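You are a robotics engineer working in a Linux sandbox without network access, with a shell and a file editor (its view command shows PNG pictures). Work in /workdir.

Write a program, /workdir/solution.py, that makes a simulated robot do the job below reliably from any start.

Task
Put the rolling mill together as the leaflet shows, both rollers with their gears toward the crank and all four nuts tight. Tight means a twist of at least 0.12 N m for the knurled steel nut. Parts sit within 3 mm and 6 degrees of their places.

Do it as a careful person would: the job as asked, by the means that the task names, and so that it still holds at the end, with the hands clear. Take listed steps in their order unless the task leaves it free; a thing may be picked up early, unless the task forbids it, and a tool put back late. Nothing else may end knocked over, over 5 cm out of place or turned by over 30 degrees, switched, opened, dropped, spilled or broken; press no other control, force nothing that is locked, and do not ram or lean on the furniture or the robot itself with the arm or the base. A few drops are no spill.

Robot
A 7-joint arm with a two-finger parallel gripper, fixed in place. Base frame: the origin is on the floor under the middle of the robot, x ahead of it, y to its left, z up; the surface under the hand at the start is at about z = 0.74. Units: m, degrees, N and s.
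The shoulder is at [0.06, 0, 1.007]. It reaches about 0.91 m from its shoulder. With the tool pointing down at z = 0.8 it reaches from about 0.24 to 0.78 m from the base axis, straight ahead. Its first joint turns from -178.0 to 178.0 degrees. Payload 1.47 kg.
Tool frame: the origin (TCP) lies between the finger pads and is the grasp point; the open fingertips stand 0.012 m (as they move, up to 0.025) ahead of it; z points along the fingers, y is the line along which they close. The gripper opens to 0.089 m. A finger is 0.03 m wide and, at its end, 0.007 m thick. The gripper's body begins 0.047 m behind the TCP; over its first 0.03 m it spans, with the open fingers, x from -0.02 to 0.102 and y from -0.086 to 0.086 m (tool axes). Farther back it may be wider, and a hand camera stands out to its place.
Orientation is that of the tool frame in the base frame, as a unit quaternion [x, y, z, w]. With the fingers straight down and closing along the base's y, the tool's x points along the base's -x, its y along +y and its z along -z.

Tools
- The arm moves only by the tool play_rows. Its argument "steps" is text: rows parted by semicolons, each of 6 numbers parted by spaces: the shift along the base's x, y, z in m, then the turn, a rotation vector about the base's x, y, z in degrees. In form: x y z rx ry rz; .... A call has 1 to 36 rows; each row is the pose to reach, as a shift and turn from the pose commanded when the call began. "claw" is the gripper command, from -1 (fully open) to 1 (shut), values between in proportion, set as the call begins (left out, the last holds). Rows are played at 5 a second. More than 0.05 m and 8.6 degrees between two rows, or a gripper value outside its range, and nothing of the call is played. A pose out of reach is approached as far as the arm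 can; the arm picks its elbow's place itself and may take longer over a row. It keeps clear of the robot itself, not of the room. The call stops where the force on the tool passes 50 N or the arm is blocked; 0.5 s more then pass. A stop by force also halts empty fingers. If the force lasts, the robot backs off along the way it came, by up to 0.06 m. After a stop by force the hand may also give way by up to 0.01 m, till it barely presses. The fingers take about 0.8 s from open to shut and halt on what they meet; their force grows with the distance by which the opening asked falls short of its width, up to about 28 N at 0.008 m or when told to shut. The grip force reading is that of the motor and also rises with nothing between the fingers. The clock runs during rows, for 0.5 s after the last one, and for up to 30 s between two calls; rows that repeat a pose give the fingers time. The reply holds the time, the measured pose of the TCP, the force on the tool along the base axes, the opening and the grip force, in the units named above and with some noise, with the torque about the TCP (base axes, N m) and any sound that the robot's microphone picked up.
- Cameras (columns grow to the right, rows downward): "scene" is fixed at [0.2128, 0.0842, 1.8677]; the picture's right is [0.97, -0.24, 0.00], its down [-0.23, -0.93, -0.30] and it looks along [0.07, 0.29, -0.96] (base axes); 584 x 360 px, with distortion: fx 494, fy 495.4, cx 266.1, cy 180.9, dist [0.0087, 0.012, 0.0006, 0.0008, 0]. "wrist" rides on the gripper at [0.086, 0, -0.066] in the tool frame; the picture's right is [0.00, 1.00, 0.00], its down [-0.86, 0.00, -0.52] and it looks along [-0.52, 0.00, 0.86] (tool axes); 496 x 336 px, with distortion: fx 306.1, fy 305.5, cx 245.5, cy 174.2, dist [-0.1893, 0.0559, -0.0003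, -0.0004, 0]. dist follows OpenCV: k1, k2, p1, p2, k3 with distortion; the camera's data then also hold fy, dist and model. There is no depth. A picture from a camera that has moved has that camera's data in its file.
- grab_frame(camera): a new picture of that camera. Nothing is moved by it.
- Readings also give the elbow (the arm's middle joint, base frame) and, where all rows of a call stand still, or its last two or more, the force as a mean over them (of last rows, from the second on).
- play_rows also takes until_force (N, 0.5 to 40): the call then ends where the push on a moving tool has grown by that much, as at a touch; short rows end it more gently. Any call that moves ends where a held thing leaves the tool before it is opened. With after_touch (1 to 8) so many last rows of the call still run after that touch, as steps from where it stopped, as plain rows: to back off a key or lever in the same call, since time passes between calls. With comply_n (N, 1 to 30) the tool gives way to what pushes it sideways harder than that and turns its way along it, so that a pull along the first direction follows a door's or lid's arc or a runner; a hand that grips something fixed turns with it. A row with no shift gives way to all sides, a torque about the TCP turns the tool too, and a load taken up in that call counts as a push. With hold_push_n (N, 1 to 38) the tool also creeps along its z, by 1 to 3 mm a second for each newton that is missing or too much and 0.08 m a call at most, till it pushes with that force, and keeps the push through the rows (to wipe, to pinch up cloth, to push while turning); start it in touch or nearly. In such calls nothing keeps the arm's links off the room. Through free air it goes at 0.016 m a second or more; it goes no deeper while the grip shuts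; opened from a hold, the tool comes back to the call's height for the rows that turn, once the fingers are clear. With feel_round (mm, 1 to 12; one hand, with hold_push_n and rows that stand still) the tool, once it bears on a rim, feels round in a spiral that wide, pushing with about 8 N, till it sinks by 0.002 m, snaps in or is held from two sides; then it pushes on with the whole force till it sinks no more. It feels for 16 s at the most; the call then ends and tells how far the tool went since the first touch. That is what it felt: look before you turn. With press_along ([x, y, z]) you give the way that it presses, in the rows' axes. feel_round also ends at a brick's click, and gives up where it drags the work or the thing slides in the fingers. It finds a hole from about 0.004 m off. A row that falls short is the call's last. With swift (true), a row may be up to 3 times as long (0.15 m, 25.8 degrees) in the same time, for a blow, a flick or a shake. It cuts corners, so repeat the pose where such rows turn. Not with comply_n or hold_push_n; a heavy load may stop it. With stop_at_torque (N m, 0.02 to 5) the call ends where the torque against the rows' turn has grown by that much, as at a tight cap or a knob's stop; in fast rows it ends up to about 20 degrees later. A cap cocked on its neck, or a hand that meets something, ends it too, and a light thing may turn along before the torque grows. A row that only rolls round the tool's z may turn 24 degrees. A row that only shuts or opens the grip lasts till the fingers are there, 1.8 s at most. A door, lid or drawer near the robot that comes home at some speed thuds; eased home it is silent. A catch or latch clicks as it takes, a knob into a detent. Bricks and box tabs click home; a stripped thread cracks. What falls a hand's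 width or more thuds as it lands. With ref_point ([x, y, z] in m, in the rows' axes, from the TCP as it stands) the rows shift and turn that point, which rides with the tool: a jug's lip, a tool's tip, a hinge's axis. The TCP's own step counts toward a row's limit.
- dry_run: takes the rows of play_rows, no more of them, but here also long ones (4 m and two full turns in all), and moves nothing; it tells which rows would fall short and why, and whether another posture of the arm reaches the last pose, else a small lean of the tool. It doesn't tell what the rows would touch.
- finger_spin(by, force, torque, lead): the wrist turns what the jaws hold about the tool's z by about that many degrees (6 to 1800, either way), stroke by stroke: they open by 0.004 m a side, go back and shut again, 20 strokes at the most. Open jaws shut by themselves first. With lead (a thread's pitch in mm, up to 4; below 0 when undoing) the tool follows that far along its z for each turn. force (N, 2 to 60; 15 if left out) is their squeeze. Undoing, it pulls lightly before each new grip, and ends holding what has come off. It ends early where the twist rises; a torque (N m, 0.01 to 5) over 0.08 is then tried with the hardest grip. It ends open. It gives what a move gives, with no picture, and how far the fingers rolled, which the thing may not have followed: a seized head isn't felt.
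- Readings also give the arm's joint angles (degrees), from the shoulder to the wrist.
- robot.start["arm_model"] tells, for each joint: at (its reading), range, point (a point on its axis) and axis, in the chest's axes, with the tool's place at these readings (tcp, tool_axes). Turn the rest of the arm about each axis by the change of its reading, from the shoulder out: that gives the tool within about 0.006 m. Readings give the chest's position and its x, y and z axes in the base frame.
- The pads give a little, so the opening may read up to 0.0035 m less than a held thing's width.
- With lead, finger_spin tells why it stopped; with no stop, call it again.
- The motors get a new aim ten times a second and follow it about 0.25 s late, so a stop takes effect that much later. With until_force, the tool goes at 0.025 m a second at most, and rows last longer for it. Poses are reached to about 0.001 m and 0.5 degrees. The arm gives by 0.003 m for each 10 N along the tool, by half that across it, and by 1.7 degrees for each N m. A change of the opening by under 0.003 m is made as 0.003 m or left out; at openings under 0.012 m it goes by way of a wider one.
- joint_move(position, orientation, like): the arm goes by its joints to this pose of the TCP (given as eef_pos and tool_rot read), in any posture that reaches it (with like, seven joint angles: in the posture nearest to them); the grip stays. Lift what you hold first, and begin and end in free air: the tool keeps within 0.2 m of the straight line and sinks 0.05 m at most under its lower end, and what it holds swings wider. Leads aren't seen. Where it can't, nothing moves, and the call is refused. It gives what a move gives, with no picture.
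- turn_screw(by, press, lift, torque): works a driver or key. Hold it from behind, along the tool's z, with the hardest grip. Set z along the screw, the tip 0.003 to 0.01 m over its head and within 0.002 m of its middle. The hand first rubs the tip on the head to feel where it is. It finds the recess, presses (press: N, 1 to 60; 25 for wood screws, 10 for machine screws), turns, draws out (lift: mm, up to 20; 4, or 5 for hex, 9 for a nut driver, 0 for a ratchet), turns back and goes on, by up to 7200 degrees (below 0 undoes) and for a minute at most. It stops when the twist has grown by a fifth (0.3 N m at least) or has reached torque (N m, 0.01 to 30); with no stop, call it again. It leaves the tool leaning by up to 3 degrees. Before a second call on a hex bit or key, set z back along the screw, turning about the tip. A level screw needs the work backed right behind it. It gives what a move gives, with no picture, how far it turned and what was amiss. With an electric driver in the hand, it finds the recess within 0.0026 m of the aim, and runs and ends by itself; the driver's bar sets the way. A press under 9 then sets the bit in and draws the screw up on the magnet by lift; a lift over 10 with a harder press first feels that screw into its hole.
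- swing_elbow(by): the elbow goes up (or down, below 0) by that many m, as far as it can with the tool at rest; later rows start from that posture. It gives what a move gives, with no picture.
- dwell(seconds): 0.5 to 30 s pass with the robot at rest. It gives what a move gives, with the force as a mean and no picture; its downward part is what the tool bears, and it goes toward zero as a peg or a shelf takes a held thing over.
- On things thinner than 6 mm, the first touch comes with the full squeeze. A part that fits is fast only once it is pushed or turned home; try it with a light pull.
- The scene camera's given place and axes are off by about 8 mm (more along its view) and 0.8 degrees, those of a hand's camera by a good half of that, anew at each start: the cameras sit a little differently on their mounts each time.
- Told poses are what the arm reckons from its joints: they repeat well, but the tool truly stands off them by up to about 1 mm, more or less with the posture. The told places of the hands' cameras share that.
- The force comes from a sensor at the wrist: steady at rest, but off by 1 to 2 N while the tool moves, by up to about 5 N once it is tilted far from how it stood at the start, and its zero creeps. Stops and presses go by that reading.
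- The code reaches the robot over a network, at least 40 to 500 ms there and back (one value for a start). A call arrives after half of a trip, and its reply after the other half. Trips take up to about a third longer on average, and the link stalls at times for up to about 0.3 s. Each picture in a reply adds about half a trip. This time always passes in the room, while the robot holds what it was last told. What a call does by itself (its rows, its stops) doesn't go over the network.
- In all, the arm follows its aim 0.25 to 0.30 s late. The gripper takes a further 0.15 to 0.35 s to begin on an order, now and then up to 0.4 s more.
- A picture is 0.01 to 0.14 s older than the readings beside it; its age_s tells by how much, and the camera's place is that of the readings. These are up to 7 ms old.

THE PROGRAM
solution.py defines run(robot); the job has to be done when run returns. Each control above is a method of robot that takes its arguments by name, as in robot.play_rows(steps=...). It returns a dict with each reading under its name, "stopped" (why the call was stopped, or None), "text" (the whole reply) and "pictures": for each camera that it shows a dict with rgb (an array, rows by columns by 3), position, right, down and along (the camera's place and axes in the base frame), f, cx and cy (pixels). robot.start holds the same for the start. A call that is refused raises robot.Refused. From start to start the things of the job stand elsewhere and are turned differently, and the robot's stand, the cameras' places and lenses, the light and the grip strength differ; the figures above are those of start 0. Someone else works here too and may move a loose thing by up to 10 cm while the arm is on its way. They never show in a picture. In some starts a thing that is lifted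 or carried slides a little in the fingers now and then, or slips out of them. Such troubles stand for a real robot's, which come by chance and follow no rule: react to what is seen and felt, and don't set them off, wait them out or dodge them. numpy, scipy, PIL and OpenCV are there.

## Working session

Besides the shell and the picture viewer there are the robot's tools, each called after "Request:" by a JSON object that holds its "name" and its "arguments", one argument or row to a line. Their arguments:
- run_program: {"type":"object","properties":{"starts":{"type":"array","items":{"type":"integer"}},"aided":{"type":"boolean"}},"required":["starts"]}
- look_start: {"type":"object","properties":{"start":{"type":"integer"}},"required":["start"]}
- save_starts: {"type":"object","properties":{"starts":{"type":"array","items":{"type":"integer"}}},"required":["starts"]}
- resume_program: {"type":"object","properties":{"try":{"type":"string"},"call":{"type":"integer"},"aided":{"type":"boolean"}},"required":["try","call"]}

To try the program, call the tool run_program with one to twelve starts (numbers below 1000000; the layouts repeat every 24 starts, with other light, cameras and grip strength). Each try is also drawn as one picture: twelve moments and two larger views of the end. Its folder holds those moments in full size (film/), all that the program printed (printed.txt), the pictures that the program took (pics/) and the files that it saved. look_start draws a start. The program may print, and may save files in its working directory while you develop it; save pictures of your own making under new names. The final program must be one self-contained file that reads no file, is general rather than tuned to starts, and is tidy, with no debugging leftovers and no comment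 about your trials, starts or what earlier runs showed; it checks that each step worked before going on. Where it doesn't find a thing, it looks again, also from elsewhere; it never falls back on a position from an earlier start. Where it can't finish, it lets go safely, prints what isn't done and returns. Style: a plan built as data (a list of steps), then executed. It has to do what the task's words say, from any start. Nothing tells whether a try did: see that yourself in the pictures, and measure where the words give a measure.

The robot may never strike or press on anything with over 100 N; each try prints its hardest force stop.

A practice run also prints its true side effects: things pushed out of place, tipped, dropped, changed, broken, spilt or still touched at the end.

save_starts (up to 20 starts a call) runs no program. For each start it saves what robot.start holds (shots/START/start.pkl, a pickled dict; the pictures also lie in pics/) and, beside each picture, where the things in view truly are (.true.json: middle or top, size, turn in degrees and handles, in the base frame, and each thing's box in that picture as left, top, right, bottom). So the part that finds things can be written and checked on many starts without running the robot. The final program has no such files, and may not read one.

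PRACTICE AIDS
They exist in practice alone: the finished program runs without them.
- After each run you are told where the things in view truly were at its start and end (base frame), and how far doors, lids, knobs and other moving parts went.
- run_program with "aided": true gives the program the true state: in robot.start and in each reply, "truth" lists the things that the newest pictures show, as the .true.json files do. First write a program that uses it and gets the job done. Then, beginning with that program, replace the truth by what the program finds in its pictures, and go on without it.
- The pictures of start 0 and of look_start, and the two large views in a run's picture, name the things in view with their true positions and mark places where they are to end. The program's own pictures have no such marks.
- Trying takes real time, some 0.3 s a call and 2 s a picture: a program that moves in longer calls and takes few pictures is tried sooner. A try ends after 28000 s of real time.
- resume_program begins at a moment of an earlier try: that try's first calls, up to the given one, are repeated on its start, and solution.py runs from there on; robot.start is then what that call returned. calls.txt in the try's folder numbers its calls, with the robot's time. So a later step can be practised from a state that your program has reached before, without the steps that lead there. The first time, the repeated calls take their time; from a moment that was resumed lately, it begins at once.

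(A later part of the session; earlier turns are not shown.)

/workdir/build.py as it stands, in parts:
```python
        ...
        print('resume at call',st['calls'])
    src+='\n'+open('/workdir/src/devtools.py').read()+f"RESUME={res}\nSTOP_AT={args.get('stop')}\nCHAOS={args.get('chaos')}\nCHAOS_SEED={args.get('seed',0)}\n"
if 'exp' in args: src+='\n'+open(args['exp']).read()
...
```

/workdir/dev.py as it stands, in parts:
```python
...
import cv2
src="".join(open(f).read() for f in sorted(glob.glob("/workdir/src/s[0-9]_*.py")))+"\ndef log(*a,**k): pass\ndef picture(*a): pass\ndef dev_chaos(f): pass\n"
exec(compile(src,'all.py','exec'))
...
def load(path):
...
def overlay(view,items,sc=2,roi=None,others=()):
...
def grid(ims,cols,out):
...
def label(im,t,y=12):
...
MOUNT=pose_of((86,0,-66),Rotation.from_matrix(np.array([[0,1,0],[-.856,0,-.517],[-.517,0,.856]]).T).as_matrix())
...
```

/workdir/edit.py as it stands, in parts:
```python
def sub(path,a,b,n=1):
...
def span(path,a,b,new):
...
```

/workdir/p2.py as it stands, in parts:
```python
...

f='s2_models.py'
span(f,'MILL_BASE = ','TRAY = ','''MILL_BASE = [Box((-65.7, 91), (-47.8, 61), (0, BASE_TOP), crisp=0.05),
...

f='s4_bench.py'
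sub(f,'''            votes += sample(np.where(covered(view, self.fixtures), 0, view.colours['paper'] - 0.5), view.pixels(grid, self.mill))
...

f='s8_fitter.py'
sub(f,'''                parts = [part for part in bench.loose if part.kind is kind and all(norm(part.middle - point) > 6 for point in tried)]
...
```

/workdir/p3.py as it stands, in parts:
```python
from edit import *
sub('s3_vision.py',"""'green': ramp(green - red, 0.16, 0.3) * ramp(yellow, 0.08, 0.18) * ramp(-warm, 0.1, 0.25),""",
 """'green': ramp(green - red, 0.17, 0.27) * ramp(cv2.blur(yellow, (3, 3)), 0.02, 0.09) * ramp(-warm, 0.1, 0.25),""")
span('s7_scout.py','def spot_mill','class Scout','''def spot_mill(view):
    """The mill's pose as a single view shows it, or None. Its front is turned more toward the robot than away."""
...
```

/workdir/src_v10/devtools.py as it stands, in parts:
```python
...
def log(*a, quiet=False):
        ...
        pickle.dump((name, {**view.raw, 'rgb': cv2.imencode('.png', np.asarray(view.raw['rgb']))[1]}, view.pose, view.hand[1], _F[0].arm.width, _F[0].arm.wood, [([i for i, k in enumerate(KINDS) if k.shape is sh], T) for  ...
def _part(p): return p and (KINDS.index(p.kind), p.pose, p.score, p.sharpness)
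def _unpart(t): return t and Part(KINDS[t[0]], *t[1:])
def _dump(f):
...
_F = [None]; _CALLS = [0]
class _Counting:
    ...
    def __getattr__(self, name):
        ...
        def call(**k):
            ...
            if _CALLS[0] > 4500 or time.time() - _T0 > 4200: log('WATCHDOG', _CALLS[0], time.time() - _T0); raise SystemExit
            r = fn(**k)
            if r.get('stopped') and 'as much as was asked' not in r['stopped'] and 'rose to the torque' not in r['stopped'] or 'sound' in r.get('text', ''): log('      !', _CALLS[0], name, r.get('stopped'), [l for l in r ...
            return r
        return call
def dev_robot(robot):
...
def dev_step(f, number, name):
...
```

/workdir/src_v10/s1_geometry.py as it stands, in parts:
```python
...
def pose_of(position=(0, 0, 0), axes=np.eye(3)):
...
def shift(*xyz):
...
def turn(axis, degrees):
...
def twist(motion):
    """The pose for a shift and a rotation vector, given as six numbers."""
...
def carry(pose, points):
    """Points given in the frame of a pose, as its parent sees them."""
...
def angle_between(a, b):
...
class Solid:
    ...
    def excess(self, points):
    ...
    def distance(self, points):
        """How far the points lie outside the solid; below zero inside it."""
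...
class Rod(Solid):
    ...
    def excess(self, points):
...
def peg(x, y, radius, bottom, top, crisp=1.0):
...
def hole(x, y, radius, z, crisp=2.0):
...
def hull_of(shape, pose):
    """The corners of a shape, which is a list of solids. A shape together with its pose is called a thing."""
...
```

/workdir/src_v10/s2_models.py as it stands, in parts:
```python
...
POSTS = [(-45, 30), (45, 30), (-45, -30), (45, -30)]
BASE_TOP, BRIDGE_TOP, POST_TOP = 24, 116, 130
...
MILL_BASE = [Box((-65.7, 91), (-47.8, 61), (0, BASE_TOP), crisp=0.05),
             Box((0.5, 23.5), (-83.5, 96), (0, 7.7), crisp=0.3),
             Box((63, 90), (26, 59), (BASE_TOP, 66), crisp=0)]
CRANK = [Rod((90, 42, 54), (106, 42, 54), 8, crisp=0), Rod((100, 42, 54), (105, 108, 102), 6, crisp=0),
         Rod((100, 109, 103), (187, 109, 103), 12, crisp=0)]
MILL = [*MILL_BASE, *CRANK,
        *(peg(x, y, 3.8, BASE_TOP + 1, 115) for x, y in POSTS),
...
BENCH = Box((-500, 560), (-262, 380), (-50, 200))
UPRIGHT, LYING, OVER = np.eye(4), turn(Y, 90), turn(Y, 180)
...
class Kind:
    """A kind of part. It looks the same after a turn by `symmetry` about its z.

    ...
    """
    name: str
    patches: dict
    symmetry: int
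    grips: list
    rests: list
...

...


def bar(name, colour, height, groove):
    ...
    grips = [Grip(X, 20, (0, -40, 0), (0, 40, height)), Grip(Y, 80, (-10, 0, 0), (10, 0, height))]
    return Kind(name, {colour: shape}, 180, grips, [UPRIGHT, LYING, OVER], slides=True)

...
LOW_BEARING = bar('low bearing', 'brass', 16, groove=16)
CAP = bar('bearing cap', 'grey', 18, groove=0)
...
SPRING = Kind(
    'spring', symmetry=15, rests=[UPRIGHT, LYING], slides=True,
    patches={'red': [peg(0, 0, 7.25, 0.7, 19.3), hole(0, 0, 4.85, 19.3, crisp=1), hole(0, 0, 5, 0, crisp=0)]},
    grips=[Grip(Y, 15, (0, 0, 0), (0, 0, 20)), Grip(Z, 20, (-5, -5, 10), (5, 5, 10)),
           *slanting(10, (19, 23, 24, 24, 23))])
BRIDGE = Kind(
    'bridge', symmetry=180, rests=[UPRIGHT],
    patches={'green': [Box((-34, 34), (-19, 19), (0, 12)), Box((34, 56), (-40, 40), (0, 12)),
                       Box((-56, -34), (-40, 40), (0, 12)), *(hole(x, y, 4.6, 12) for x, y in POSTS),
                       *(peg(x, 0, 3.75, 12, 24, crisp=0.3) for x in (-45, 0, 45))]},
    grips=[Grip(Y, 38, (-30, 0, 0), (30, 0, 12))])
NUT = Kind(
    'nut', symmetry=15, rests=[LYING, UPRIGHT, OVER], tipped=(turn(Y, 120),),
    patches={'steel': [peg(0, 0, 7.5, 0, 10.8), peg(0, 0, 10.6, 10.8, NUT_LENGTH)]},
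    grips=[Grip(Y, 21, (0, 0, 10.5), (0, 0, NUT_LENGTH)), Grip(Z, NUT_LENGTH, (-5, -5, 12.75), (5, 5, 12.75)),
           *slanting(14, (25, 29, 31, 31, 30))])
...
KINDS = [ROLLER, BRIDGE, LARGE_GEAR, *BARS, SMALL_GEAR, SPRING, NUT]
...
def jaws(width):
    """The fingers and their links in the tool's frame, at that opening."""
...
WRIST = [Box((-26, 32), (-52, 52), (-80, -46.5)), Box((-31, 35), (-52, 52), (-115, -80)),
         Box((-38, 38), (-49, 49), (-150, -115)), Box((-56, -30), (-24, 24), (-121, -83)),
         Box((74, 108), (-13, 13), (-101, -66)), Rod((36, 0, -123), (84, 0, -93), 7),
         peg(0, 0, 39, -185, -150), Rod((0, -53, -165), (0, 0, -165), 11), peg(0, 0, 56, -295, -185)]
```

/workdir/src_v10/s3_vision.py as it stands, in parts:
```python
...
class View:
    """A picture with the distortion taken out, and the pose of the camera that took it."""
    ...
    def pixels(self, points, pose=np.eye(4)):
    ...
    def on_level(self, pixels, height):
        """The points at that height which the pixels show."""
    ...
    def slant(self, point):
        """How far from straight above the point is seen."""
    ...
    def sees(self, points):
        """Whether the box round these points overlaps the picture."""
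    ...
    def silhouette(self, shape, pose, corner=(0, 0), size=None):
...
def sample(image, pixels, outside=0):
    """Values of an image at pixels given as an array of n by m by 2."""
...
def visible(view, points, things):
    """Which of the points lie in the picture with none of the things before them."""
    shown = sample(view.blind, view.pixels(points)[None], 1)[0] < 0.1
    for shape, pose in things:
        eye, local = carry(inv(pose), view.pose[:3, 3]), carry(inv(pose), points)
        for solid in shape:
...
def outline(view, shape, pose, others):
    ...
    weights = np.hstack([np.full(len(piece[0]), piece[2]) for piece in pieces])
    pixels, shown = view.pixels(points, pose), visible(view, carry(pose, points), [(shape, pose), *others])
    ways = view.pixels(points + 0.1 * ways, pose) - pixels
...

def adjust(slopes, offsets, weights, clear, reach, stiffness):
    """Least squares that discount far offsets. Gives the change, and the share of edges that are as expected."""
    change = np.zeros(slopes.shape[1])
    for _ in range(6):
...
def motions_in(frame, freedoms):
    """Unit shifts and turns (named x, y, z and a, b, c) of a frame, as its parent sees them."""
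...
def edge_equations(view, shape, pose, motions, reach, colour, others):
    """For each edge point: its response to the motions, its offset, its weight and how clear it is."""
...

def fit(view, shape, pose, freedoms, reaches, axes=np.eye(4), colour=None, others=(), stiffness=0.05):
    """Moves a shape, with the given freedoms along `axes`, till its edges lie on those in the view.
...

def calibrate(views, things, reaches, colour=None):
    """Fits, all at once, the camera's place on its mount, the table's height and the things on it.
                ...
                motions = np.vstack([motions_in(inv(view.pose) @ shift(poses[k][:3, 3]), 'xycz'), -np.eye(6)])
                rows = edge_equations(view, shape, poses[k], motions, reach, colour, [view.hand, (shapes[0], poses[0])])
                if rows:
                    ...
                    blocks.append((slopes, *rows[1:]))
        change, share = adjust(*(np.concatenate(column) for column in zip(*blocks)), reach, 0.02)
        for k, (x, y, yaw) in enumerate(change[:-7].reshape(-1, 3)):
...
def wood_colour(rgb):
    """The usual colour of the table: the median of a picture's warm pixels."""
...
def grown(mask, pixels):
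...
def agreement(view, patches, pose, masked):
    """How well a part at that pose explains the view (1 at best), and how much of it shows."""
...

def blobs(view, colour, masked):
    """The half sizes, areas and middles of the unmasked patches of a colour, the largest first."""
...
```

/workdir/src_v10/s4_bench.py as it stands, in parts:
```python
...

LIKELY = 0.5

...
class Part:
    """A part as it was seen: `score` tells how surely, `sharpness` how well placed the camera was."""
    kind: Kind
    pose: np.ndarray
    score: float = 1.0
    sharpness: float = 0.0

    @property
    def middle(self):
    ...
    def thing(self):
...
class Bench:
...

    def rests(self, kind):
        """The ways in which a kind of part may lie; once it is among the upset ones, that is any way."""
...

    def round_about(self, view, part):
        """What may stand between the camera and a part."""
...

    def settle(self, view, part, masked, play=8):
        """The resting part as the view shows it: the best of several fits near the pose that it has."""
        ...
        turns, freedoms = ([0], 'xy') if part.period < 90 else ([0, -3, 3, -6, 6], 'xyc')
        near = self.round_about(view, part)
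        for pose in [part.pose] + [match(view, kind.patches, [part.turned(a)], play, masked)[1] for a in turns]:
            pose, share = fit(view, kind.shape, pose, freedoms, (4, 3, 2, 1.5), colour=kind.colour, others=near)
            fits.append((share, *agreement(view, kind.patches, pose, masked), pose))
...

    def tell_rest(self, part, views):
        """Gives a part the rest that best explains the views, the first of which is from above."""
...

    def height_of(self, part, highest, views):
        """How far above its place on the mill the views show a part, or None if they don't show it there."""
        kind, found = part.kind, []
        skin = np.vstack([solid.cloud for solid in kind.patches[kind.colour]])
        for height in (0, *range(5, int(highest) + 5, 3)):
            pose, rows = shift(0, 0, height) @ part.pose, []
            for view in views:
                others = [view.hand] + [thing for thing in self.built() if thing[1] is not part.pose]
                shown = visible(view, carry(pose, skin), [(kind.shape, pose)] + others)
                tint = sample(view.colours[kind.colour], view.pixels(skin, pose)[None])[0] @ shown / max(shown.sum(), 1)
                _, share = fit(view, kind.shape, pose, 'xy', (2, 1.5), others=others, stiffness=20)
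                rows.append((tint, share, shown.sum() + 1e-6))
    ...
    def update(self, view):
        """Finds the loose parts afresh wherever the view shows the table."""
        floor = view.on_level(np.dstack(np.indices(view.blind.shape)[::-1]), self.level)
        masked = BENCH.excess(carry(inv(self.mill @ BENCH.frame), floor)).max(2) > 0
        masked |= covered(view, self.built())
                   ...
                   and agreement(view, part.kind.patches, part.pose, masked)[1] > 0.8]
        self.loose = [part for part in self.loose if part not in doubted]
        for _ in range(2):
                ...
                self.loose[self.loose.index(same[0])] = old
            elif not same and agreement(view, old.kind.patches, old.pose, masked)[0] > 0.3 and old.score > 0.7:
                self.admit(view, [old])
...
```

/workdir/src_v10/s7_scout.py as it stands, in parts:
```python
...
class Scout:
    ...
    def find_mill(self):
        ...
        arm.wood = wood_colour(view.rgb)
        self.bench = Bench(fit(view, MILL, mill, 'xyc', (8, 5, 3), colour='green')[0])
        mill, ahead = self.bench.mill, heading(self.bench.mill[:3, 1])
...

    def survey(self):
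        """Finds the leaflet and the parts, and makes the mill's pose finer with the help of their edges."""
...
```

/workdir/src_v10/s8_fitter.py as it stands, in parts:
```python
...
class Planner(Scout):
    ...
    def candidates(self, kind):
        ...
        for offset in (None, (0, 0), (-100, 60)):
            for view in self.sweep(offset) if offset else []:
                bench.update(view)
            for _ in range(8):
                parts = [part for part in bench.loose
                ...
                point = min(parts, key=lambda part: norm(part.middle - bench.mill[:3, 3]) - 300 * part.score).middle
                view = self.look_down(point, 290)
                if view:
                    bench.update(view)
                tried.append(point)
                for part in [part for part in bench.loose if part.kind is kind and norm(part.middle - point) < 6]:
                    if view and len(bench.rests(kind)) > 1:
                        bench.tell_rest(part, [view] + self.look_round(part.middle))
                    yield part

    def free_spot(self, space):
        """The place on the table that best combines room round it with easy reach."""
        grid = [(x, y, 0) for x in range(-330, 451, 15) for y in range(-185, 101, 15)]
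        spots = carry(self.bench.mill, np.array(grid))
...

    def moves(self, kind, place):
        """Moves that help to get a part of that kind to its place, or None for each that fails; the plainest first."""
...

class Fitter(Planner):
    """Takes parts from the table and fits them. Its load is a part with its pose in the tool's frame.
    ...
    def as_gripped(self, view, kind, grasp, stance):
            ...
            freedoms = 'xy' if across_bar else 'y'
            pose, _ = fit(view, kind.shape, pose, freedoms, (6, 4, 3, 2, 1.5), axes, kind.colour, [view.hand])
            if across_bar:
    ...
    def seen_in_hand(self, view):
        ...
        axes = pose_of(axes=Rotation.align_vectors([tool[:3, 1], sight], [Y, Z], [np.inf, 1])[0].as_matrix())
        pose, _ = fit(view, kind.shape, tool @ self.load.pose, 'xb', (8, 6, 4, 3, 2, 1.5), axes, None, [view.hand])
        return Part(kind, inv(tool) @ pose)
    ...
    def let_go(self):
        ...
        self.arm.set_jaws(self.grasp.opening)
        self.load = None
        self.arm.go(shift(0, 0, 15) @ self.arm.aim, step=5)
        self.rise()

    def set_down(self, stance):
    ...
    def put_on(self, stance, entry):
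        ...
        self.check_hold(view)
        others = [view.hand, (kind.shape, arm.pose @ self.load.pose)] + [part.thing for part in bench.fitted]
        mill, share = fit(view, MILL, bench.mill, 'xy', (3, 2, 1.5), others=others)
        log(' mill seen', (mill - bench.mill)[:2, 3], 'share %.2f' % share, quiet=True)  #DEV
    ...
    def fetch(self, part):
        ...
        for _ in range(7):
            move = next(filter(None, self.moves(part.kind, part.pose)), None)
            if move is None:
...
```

```bash
cd /workdir && cat > p4.py <<'E'
from edit import *
V='s3_vision.py';B='s4_bench.py';F='s8_fitter.py'
sub(V,"""visible(view, carry(pose, points), [(shape, pose), *others])""","""visible(view, carry(pose, points), [(shape, pose), *others])""")
sub(V,'''    """Which of the points lie in the picture with none of the things before them."""''','''    """Which of the points lie in the picture with neither the hand nor one of the things before them."""''')
sub(V,"""    for shape, pose in things:
        eye, local""","""    for shape, pose in [view.hand, *things]:
        eye, local""")
sub(V,'''def adjust(slopes, offsets, weights, clear, reach, stiffness):
    """Least squares that discount far offsets. Gives the change, and the share of edges that are as expected."""
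''','''def adjust(blocks, reach, stiffness):
    """Least squares that discount far offsets. Gives the change, and the share of edges that are as expected."""
    slopes, offsets, weights, clear = map(np.concatenate, zip(*blocks))
''')
span(V,'def fit(view','def calibrate','''def fit(views, shape, pose, freedoms, reaches, axes=np.eye(4), colour=None, others=(), stiffness=0.05):
    """Moves a shape, with the given freedoms along `axes`, till its edges lie on those in the views.

    Returns its pose and the share of its edges that were found.
    """
    share = 0
    for reach in reaches:
        pivot = pose_of(hull_of(shape, pose).mean(0), axes[:3, :3])
        blocks = [edge_equations(view, shape, pose, motions_in(inv(view.pose) @ pivot, freedoms), reach, colour, others)
                  for view in views]
        if not any(blocks):
            return pose, 0
        change, share = adjust(filter(None, blocks), reach, stiffness)
        pose = pivot @ twist(change @ motions_in(np.eye(4), freedoms)) @ inv(pivot) @ pose
    return pose, share


''')
sub(V,"[view.hand, (shapes[0], poses[0])]","[(shapes[0], poses[0])]")
sub(V,"adjust(*(np.concatenate(column) for column in zip(*blocks)), reach, 0.02)","adjust(blocks, reach, 0.02)")
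sub(V,'''def blobs(view''','''def climb(views, masks, kind, point, count):
    """Poses of a part, anywhere over a point and turned any way, that cover most of its colour in the views."""
    chance = np.random.default_rng(0)
    skin = chance.choice(np.vstack([solid.cloud for solid in kind.patches[kind.colour]]), 100) - kind.middle
    tints = [view.colours[kind.colour] * ~masked for view, masked in zip(views, masks)]

    def cover(guesses):
        points = guesses[:, None, :3] + skin @ Rotation.from_rotvec(-guesses[:, 3:], degrees=True).as_matrix()
        return sum(sample(tint, view.pixels(points)).mean(1) for view, tint in zip(views, tints))

    guesses = np.c_[point + chance.uniform((-20, -20, -10), (20, 20, 90), (300, 3)), chance.normal(0, 120, (300, 3))]
    scores = cover(guesses)
    for step in np.geomspace(12, 1, 100):
        trials = guesses + step * chance.normal(0, (1, 1, 1, 3, 3, 3), guesses.shape)
        guesses, scores = np.where(((now := cover(trials)) > scores)[:, None], trials, guesses), np.maximum(now, scores)
    return [twist(guess) @ shift(-kind.middle) for guess in guesses[np.argsort(-scores)[:count]]]


def blobs(view''')
sub(B,'''    """A part as it was seen: `score` tells how surely, `sharpness` how well placed the camera was."""''','''    """A part as it was seen: `score` tells how surely, `sharpness` how well placed the camera was.

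    One that is `askew` is in none of its rests: it leans on something or lies on it.
    """''')
sub(B,"""    sharpness: float = 0.0
""","""    sharpness: float = 0.0
    askew: bool = False
""")
span(B,'    def round_about','    def settle','''    def round_about(self, part):
        """What may stand between the camera and a part."""
        return [thing for thing in self.things(but=part) if norm(thing[1][:3, 3] - part.middle) < 250]

    def off_limits(self, view):
        """The pixels that show no place on the bench."""
        floor = view.on_level(np.dstack(np.indices(view.blind.shape)[::-1]), self.level)
        return BENCH.excess(carry(inv(self.mill @ BENCH.frame), floor)).max(2) > 0

    def explained(self, view):
        """The pixels that can't show an unknown part: those on a known thing count only if they have its colour."""
        masked = self.off_limits(view) | covered(view, [(MILL_STEEL, self.mill), *self.fixtures[1:]])
        coats = [(*patch, part.pose) for part in self.fitted + self.loose for patch in part.kind.patches.items()]
        for colour, shape, pose in [('green', MILL_BASE, self.mill), *coats]:
            if view.sees(hull_of(shape, pose)):
                tinted = grown(np.uint8(view.colours[colour] > 0.3), 1) if colour else True
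                masked |= grown(view.silhouette(shape, pose), 3) & tinted
        return masked

''')
sub(B,"near = self.round_about(view, part)","near = self.round_about(part)")
sub(B,"pose, share = fit(view, kind.shape, pose, freedoms","pose, share = fit([view], kind.shape, pose, freedoms")
span(B,'    def tell_rest','    def height_of','''    def odd_spots(self, kind, views):
        """The places where the views show a kind's colour with no known thing to explain it, the likeliest first."""
        found, spots = [], []
        for view in views:
            for _, area, middle in blobs(view, kind.colour, self.explained(view)):
                spot = view.on_level(middle, self.level + 20)
                usual = view.silhouette(kind.patches[kind.colour], self.lay(kind, kind.rests[0], spot).pose).sum()
                if 0.2 < area / max(usual, 1) < 3:
                    found.append((abs(np.log(area / usual)) + view.slant(spot) / 30, spot))
        for _, spot in sorted(found, key=lambda pair: pair[0]):
            if all(norm(spot - other) > 40 for other in spots):
                spots.append(spot)
        return spots

    def examine(self, kind, point, views):
        """The part near a point that best explains the views, the first of which is from above; or None.

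        It is taken to be in one of its rests unless another pose does clearly better.
        """
        masks = [self.explained(view) for view in views]
        near = self.round_about(self.lay(kind, UPRIGHT, point))

        def merit(guess):
            fits = [fit([view], *guess.thing, 'xy', (2, 1.5), colour=kind.colour, others=near) for view in views]
            return np.mean([share + np.prod(agreement(view, kind.patches, pose, masked)) / 2
                            for view, masked, (pose, share) in zip(views, masks, fits)]) - 0.1 * guess.askew

        fits = [fit(views, kind.shape, pose, 'xyzabc', (6, 4, 3, 2, 1.5), colour=kind.colour, others=near)
                for pose in climb(views, masks, kind, point, 30)]
        guesses = [Part(kind, pose, askew=True) for pose, _ in sorted(fits, key=lambda pair: -pair[1])[:8]]
        guesses += [self.search(views[0], self.lay(kind, rest, point), masks[0], 14) for rest in kind.rests]
        best = max(filter(None, guesses), key=merit)
        dev_examine(self, kind, point, views, [(merit(g), g) for g in guesses if g])  #DEV
        return best if merit(best) > 0.5 else None

''')
sub(B,"""                others = [view.hand] + [thing for thing in self.built() if thing[1] is not part.pose]
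""","")
sub(B,"""        skin = np.vstack([solid.cloud for solid in kind.patches[kind.colour]])
        for height""","""        skin = np.vstack([solid.cloud for solid in kind.patches[kind.colour]])
        others = [thing for thing in self.built() if thing[1] is not part.pose]
        for height""")
sub(B,"_, share = fit(view, kind.shape, pose, 'xy'","_, share = fit([view], kind.shape, pose, 'xy'")
span(B,"""        floor = view.on_level(np.dstack(np.indices(view.blind.shape)[::-1]), self.level)
        masked = BENCH""","""        self.loose = [part for part in self.loose if part not in doubted]""","""        masked = self.off_limits(view) | covered(view, self.built())
        doubted = [part for part in self.loose if view.sees(hull_of(*part.thing)) and view.slant(part.middle) < 40
                   and not part.askew and agreement(view, part.kind.patches, part.pose, masked)[1] > 0.8]
""")
span('s2_models.py',"MILL = [*MILL_BASE","TRAY = ","""MILL_STEEL = [*CRANK,
              *(peg(x, y, 3.8, BASE_TOP + 1, 115) for x, y in POSTS),
              *(peg(x, y, 4, 115, POST_TOP - 2, crisp=0) for x, y in POSTS),
              *(hole(x, y, 3.1, POST_TOP - 0.3) for x, y in POSTS),
              *(peg(12, y, 4.5, 8, 10, crisp=0) for y in (-74, 86))]
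MILL = MILL_BASE + MILL_STEEL
""")
sub('s7_scout.py',"fit(view, MILL, mill, 'xyc'","fit([view], MILL, mill, 'xyc'")
sub(F,"fit(view, kind.shape, pose, freedoms, (6, 4, 3, 2, 1.5), axes, kind.colour, [view.hand])","fit([view], kind.shape, pose, freedoms, (6, 4, 3, 2, 1.5), axes, kind.colour)")
sub(F,"fit(view, kind.shape, tool @ self.load.pose, 'xb', (8, 6, 4, 3, 2, 1.5), axes, None, [view.hand])","fit([view], kind.shape, tool @ self.load.pose, 'xb', (8, 6, 4, 3, 2, 1.5), axes)")
sub(F,"others = [view.hand, (kind.shape, arm.pose @ self.load.pose)]","others = [(kind.shape, arm.pose @ self.load.pose)]")
sub(F,"fit(view, MILL, bench.mill","fit([view], MILL, bench.mill")
E
python p4.py && sed -i 's/def dev_chaos(f): pass/def dev_chaos(f): pass\\nEX=[]\\ndef dev_examine(*a): EX.append(a)/' dev.py && cat > t57.py <<'E'
"""rebuild bench of a final-build run from its pictures"""
from t18 import *
def rebuild_run(run,nfit):
    fs=sorted(glob.glob(run+'/pics/*_wrist.png'),key=lambda f:int(os.path.basename(f).split('_')[0]))[1:]
    v0=View(load(fs[0]));wood=wood_colour(v0.rgb);M=spot_mill(v0);M=fit([v0],MILL,M,'xyc',(8,5,3),colour='green')[0]
    def mk(f,c=np.eye(4)):
        v=View(load(f),c,wood);v.hand=(jaws(89),v.told@inv(MOUNT));return v
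    V=[mk(f) for f in fs[1:9]]
    (M,),_=calibrate(V,[(MILL_BASE,M)],(30,20,12,8),'green');(M,),sh=calibrate(V,[(MILL,M)],(6,4,3,2,1.5));c=inv(V[0].told)@V[0].pose
    b=Bench(M);S=[mk(f,c) for f in fs[9:19]];b.find_leaflet(S)
    b.fitted=[Part(s[2],M@s[3]) for s in PLAN[2:2+nfit]]
    return b,lambda n:mk(f'{run}/pics/{n:03d}_wrist.png',c)
def sheet(views,items,out,sc=2,size=110,cols=5):
    ims=[]
    for tag,p in items:
        for v in views:
            c=v.pixels(p.middle);ims.append(label(overlay(v,[p.thing],sc,roi=(c[0],c[1],size,size)),tag))
    grid(ims,len(views),out)
if __name__=='__main__':
    b,mk=rebuild_run('runs/028_start125',8)
    S=[mk(n) for n in (632,635,638,643,646,649,652,655,659,662)]
    for v in S: b.update(v)
    print([(p.kind.name,carry(inv(b.mill),p.middle)[:2].round().tolist()) for p in b.loose])
    for k in KINDS: print(k.name,[carry(inv(b.mill),p)[:2].round().tolist() for p in b.odd_spots(k,S)])
    spot=b.odd_spots(LOW_BEARING,S)[0];V=[mk(n) for n in (612,619,622,652)]
    t=time.time();p=b.examine(LOW_BEARING,spot,V);print(time.time()-t,p.middle,p.askew)
    G=sorted(EX[-1][-1],key=lambda g:-g[0]);print([(round(m,2),g.askew) for m,g in G])
    sheet(V,[('%.2f'%m,g) for m,g in G[:3]],'v/a.png',2.5,130)
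E
python t57.py
```

```text
[('nut', [95.0, -229.0]), ('large gear', [106.0, -97.0]), ('bearing cap', [240.0, -139.0]), ('small gear', [435.0, -62.0]), ('nut', [365.0, -88.0]), ('nut', [468.0, -116.0]), ('nut', [386.0, -184.0]), ('roller', [305.0, 68.0]), ('small gear', [120.0, -12.0]), ('low bearing', [-66.0, 70.0]), ('bridge', [-98.0, -145.0]), ('bearing cap', [-344.0, -91.0])]
roller [[-417.0, -176.0], [-416.0, 6.0]]
bridge []
large gear [[-36.0, 69.0]]
tall bearing []
low bearing [[-36.0, 69.0]]
bearing cap [[-417.0, -176.0], [-416.0, 6.0]]
small gear [[-36.0, 69.0], [549.0, -43.0]]
spring []
nut [[-417.0, -176.0], [-416.0, 6.0], [547.0, -49.0], [-416.0, 133.0]]Traceback (most recent call last):
  File "/workdir/t57.py", line 26, in <module>
    t=time.time();p=b.examine(LOW_BEARING,spot,V);print(time.time()-t,p.middle,p.askew)
                                                                      ^^^^^^^^
AttributeError: 'NoneType' object has no attribute 'middle'
```

View /workdir/v/a.png

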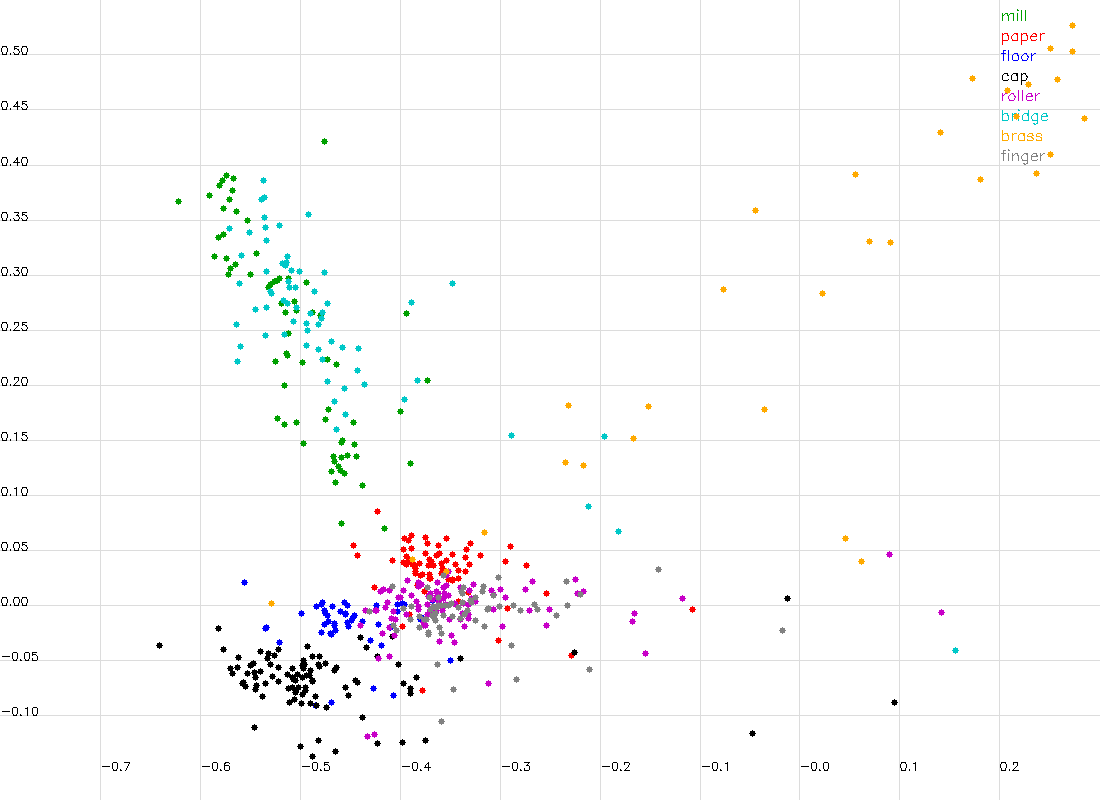

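```bash
cd /workdir && python - <<'E'
s=open('t57.py').read()
s=s.replace("spot=b.odd_spots(LOW_BEARING,S)[0];","q=[p for p in b.loose if p.kind is LOW_BEARING][0];print(q.score);spot=q.middle;b.loose.remove(q);")
open('t57.py','w').write(s)
E
python t57.py | tail -3
```

```text
0.5261181849500407
7.94750189781189 [461.71 446.89 774.3 ] True
[(np.float64(1.1), True), (np.float64(1.1), True), (np.float64(1.1), True), (np.float64(1.09), True), (np.float64(1.09), True), (np.float64(1.09), True), (np.float64(1.05), True), (np.float64(0.89), True), (np.float64(0.57), False), (np.float64(0.49), False), (np.float64(0.33), False)]
```

View /workdir/v/a.png

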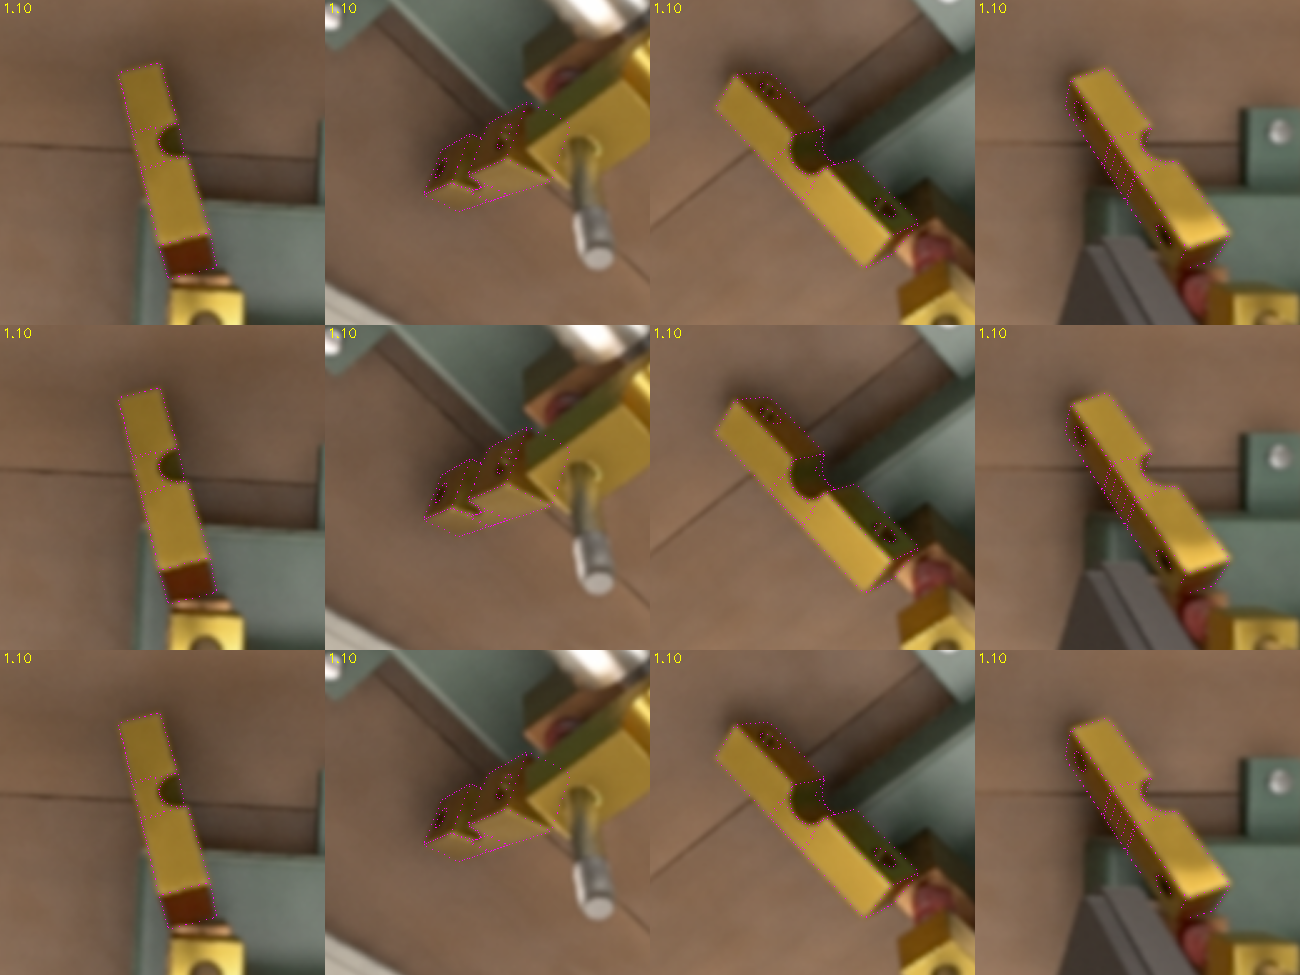

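```bash
cd /workdir && cat > p5.py <<'E'
from edit import *
V='s3_vision.py';B='s4_bench.py';F='s8_fitter.py';M='s2_models.py'
sub(V,"""    return [twist(guess) @ shift(-kind.middle) for guess in guesses[np.argsort(-scores)[:count]]]""",
"""    best = [k for k in np.argsort(-scores)[:count] if scores[k] > 0.25 * len(views)]
    return [twist(guess) @ shift(-kind.middle) for guess in guesses[best]]""")
sub(B,"""                   and not part.askew and agreement""","""                   and agreement""")
sub(B,"LIKELY = 0.5","LIKELY, SURE = 0.5, 0.68")
sub(B,"old.score > 0.7:","old.score > SURE:")
sub(B,'''    def rests(self, kind):''','''    def known(self):
        return [part for part in self.fitted + self.loose if part.score > SURE]

    def lacks(self, kind):
        return sum(part.kind is kind for part in self.known()) < kind.count

    def rests(self, kind):''')
sub(B,"for part in self.fitted + self.loose for patch","for part in self.known() for patch")
sub(B,"if 0.2 < area / max(usual, 1) < 3:","if 0.2 < area / max(usual, 1) < 3 and BENCH.distance(carry(inv(self.mill), spot[None]))[0] < -30:")
span(B,'    def examine','    def height_of','''    def examine(self, kind, point, views):
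        """Finds the part of that kind near a point by views from all round, the first from above; or None.

        It is taken to be in one of its rests unless another pose does clearly better.
        """
        before = [part for part in self.loose if part.kind is kind and norm(part.middle - point) < 6]
        self.loose = [part for part in self.loose if part not in before]
        masks = [self.explained(view) for view in views]
        near = self.built() + [part.thing for part in self.loose if part.score > SURE and norm(part.middle - point) < 250]

        def merit(guess):
            fits = [fit([view], *guess.thing, 'xy', (2, 1.5), colour=kind.colour, others=near) for view in views]
            return np.mean([share + np.prod(agreement(view, kind.patches, pose, masked)) / 2
                            for view, masked, (pose, share) in zip(views, masks, fits)]) - 0.1 * guess.askew

        fits = [fit(views, kind.shape, pose, 'xyzabc', (6, 4, 3, 2, 1.5), colour=kind.colour, others=near)
                for pose in climb(views, masks, kind, point, 30)]
        guesses = [Part(kind, pose, askew=True) for pose, _ in sorted(fits, key=lambda pair: -pair[1])[:8]]
        guesses += [self.search(views[0], self.lay(kind, rest, point), masks[0], 14) for rest in kind.rests]
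        rated = [(merit(guess), guess) for guess in guesses if guess]
        dev_examine(self, kind, point, views, rated)  #DEV
        best = max([(0.6, next((part for part in before if not part.askew), None)), *rated], key=lambda pair: pair[0])[1]
        if best:
            self.loose = [part for part in self.loose if part.score > SURE or norm(part.middle - best.middle) > 40] + [best]
        return best

''')
sub(M,"""    name: str
    patches: dict
""","""    name: str
    count: int
    patches: dict
""")
sub(M,"Kind(name, {colour: shape}","Kind(name, 2, {colour: shape}")
for k,n in (('roller',2),('spring',4),('bridge',1),('nut',4),('small gear',2),('large gear',1)): sub(M,f"    '{k}', symmetry",f"    '{k}', count={n}, symmetry")
sub('s7_scout.py','''    def survey(self):''','''    def look_over(self, kind, offset=(0, 0)):
        """Finds the loose parts afresh and, while one of that kind is missing, examines odd spots of its colour."""
        bench, views = self.bench, self.sweep(offset)
        for view in views:
            bench.update(view)
        for spot in bench.odd_spots(kind, views)[:4]:
            if bench.lacks(kind) and (view := self.look_down(spot, 290)):
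                bench.examine(kind, spot, [view, *self.look_round(spot)])

    def survey(self):''')
span(F,'''            for view in self.sweep(offset) if offset''','''            for _ in range(8):''','''            if offset:
                self.look_over(kind, offset)
''')
span(F,'''                view = self.look_down(point, 290)''','''    def free_spot''','''                tried.append(point)
                if view := self.look_down(point, 290):
                    bench.update(view)
                if view and kind in bench.upset:
                    yield from filter(None, [bench.examine(kind, point, [view, *self.look_round(point)])])
                else:
                    yield from [part for part in bench.loose if part.kind is kind and norm(part.middle - point) < 6]

''')
span(F,'''    def moves(self, kind, place)''','''class Fitter''','''    def moves(self, part, place):
        """Moves that help to get a part to its place, or None for each that fails; the plainest first."""
        if part.askew:
            yield self.move_aside(part)
        yield self.move_toward(part, place)
        for _ in range(3):
            yield self.move_aside(part, odd=True)
        for other in sorted(self.bench.loose, key=lambda other: norm(other.middle - part.middle)):
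            if 0 < norm(other.middle - part.middle) < 130:
                yield self.move_aside(other)
        for slack in (1.5, 3):
            yield self.move_aside(part, odd=True, slack=slack)


''')
sub(F,"""            move = next(filter(None, self.moves(part.kind, part.pose)), None)""","""            moves = (move for found in self.candidates(part.kind) for move in self.moves(found, part.pose))
            move = next(filter(None, moves), None)""")
sub(F,"""            self.load = None
            for view in self.sweep():
                bench.update(view)
""","""            self.load = None
            self.look_over(self.handled)
""")
E
python p5.py && sed -n '/def candidates/,/def free_spot/p' src/s8_fitter.py && python - <<'E'
s=open('/workdir/src/devtools.py').read()
s=s.replace("def _part(p): return p and (KINDS.index(p.kind), p.pose, p.score, p.sharpness)","def _part(p): return p and (KINDS.index(p.kind), p.pose, p.score, p.sharpness, p.askew)")
s=s.replace("            r = fn(**k)\n","            r = fn(**k)\n            if name == 'grab_frame' and r.get('truth'): _TRUTH.append(r['truth'])\n")
s+='''_TRUTH = []
def dev_examine(b, kind, point, views, rated):
    f = _F[0]; _STEP[1] += 1; name = 'ex_%02d_%03d' % tuple(_STEP)
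    key = {'tall bearing': 'tall', 'low bearing': 'low', 'bearing cap': 'cap', 'small gear': 'small', 'large gear': 'large'}.get(kind.name, kind.name)
    T = [t for ts in _TRUTH[-len(views):] for t in (ts['things'] if isinstance(ts, dict) else ts) if key in t['name'] and 'centre' in t]
    t = min(T, key=lambda t: norm(1000 * np.array(t['centre']) - point), default=None)
    with open('exams.pkl', 'ab') as o:
        pickle.dump((name, KINDS.index(kind), point, [({**v.raw, 'rgb': cv2.imencode('.png', np.asarray(v.raw['rgb']))[1]}, v.pose, v.hand[1]) for v in views], _dump(f), t, [(m, _part(g)) for m, g in rated]), o)
    best = lambda askew: max([r for r in rated if r[1].askew == askew], key=lambda r: r[0], default=None)
    text = lambda r: 'none' if r is None else '%.2f z%.0f tilt%.0f' % (r[0], r[1].middle[2] - b.level, angle_between(r[1].pose[:3, 2], Z)) + (' err%.1f' % norm(r[1].middle - 1000 * np.array(t['centre'])) if t else '')
    log('  ', name, kind.name, carry(inv(b.mill), point)[:2].round(), 'rest', text(best(False)), '| askew', text(best(True)), '| true', t and ('z%.0f tilt%s' % (1000 * t['centre'][2] - b.level, t.get('tilt'))), quiet=True)
'''
open('/workdir/src/devtools.py','w').write(s)
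E
grep -n "raw" src/s3_vision.py; cat > e5.py <<'E'
def run(robot):
    robot = dev_robot(robot); f = Fitter(robot); arm = f.arm
    rng = np.random.default_rng(int(abs(robot.start['pictures']['scene']['position'][0]) * 1e4))
    K = rng.choice([2, 4, 5, 7])
    for number, (name, action, *details) in enumerate(PLAN[:K]):
        dev_step(f, number, name)
        for attempt in range(4):
            try:
                if attempt: f.recover()
                action(f, *details); break
            except Setback as e: log('  SETBACK', e, quiet=True)
    b = f.bench; done = []
    kinds = [k for k in rng.permutation(np.array(KINDS + [LOW_BEARING, CAP, NUT, SPRING], object)) if k is not BRIDGE or rng.random() < .5]
    for n, kind in enumerate(kinds):
        if time.time() - _T0 > 1500: break
        dev_step(f, 30 + n, 'drop ' + kind.name)
        try:
            if b.lacks(kind): continue
            b.upset.clear()
            parts = [p for p in b.loose if p.kind is kind and not p.askew and p.score > .75]
            if not parts: continue
            point = parts[rng.integers(len(parts))].middle
            b.update(f.look_down(point, 290))
            part = min([p for p in b.loose if p.kind is kind], key=lambda p: norm(p.middle - point))
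            if norm(part.middle - point) > 6: continue
            move = f.move_aside(part)
            if not move: continue
            f.take(move); space = f.space()
            for _ in range(300):
                if rng.random() < .6:
                    side = rng.integers(3); t = rng.uniform(-1, 1); o = rng.uniform(-12, 14)
                    spot = carry(b.mill, np.array([(-66 - o, 6 + 54 * t, 0), (12 + 78 * t, -48 - o, 0), (-15 + 50 * t, 61 + o, 0)][side])); what = 'mill'
                else:
                    q = b.loose[rng.integers(len(b.loose))]; spot = q.middle + np.r_[rng.normal(0, 9, 2), 0]; spot[2] = b.level; what = q.kind.name
                    if q.kind in (SPRING, NUT) or carry(inv(b.mill), spot)[1] < -170: continue
                m = carry(arm.pose, f.load.middle)
                tool = shift(spot + rng.uniform(45, 85) * Z) @ turn(Z, rng.uniform(-90, 90)) @ shift(-m) @ arm.pose
                up = shift(0, 0, 140) @ tool
                if arm.linkage.solve(tool) is not None and arm.linkage.solve(up) is not None and all(
                        min(space.clearance(WRIST + jaws(round(f.grasp.opening)), shift(0, 0, h) @ tool), space.clearance(kind.shape, shift(0, 0, h) @ tool @ f.load.pose)) > 4 for h in range(0, 141, 10)): break
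            else:
                f.set_down(move.target.stance(move.grasp)); continue
            f.travel(up); arm.go(tool); arm.set_jaws(f.grasp.opening); arm.play([arm.aim] * 3); arm.go(up); arm.set_jaws(0)
            old = [p.middle for p in b.loose if p.kind is kind]; f.way_out = [up]
            log('DROP', kind.name, 'on', what, carry(inv(b.mill), spot)[:2].round(), quiet=True)
            f.recover(); result = 'not found'
            for attempt in range(3):
                new = [p for p in b.loose if p.kind is kind and all(norm(p.middle - o) > 8 for o in old)]
                if not new: break
                point = min(new, key=lambda p: norm(p.middle - spot) - 300 * p.score).middle
                view = f.look_down(point, 290); b.update(view)
                part = b.examine(kind, point, [view, *f.look_round(point)])
                if not part: result = 'lost'; f.look_over(kind); continue
                result = 'askew' if part.askew else 'rest'
                if not part.askew and f.space(part).clearance(*part.thing, 30) >= 30: break
                place = b.mill @ next(s[3] for s in PLAN if len(s) > 3 and s[2] is kind) if kind is not NUT else b.mill @ shift(45, -30, 125)
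                t0 = time.time(); move = next(filter(None, f.moves(part, place)), None)
                if not move: result += ' no move'; break
                if move.target.role == 'seat': result += ' direct'; break
                try:
                    f.take(move); f.set_down(move.target.stance(move.grasp))
                    if move.part is part: result += ' moved'; break
                    result += ' other moved'; log('   moved', move.part.kind.name, quiet=True)
                except Setback as e:
                    log('  SETBACK', e, quiet=True); result += ' setback'; f.recover()
            log('RESULT', kind.name, result, quiet=True); done.append(kind.name + ':' + result)
        except Setback as e:
            log('  SETBACK outer', e, quiet=True)
            with contextlib.suppress(Setback): f.recover()
    print(done)
E
python build.py exp=e5.py; python t57.py 2>&1 | tail -2
```

```text
    def candidates(self, kind):
        """The loose parts of a kind, each freshly seen; sweeps the bench again when they run out."""
        bench, tried = self.bench, []
        for offset in (None, (0, 0), (-100, 60)):
            if offset:
                self.look_over(kind, offset)
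            for _ in range(8):
                parts = [part for part in bench.loose
                         if part.kind is kind and all(norm(part.middle - point) > 6 for point in tried)]
                if not parts:
                    break
                point = min(parts, key=lambda part: norm(part.middle - bench.mill[:3, 3]) - 300 * part.score).middle
                tried.append(point)
                if view := self.look_down(point, 290):
                    bench.update(view)
                if view and kind in bench.upset:
                    yield from filter(None, [bench.examine(kind, point, [view, *self.look_round(point)])])
                else:
                    yield from [part for part in bench.loose if part.kind is kind and norm(part.middle - point) < 6]

    def free_spot(self, space):
1997 lines
7.76415753364563 [461.71 446.89 774.3 ] True
[(np.float64(1.1), True), (np.float64(1.1), True), (np.float64(1.1), True), (np.float64(1.09), True), (np.float64(1.09), True), (np.float64(1.09), True), (np.float64(1.05), True), (np.float64(0.89), True), (np.float64(0.57), False), (np.float64(0.49), False), (np.float64(0.33), False)]
```

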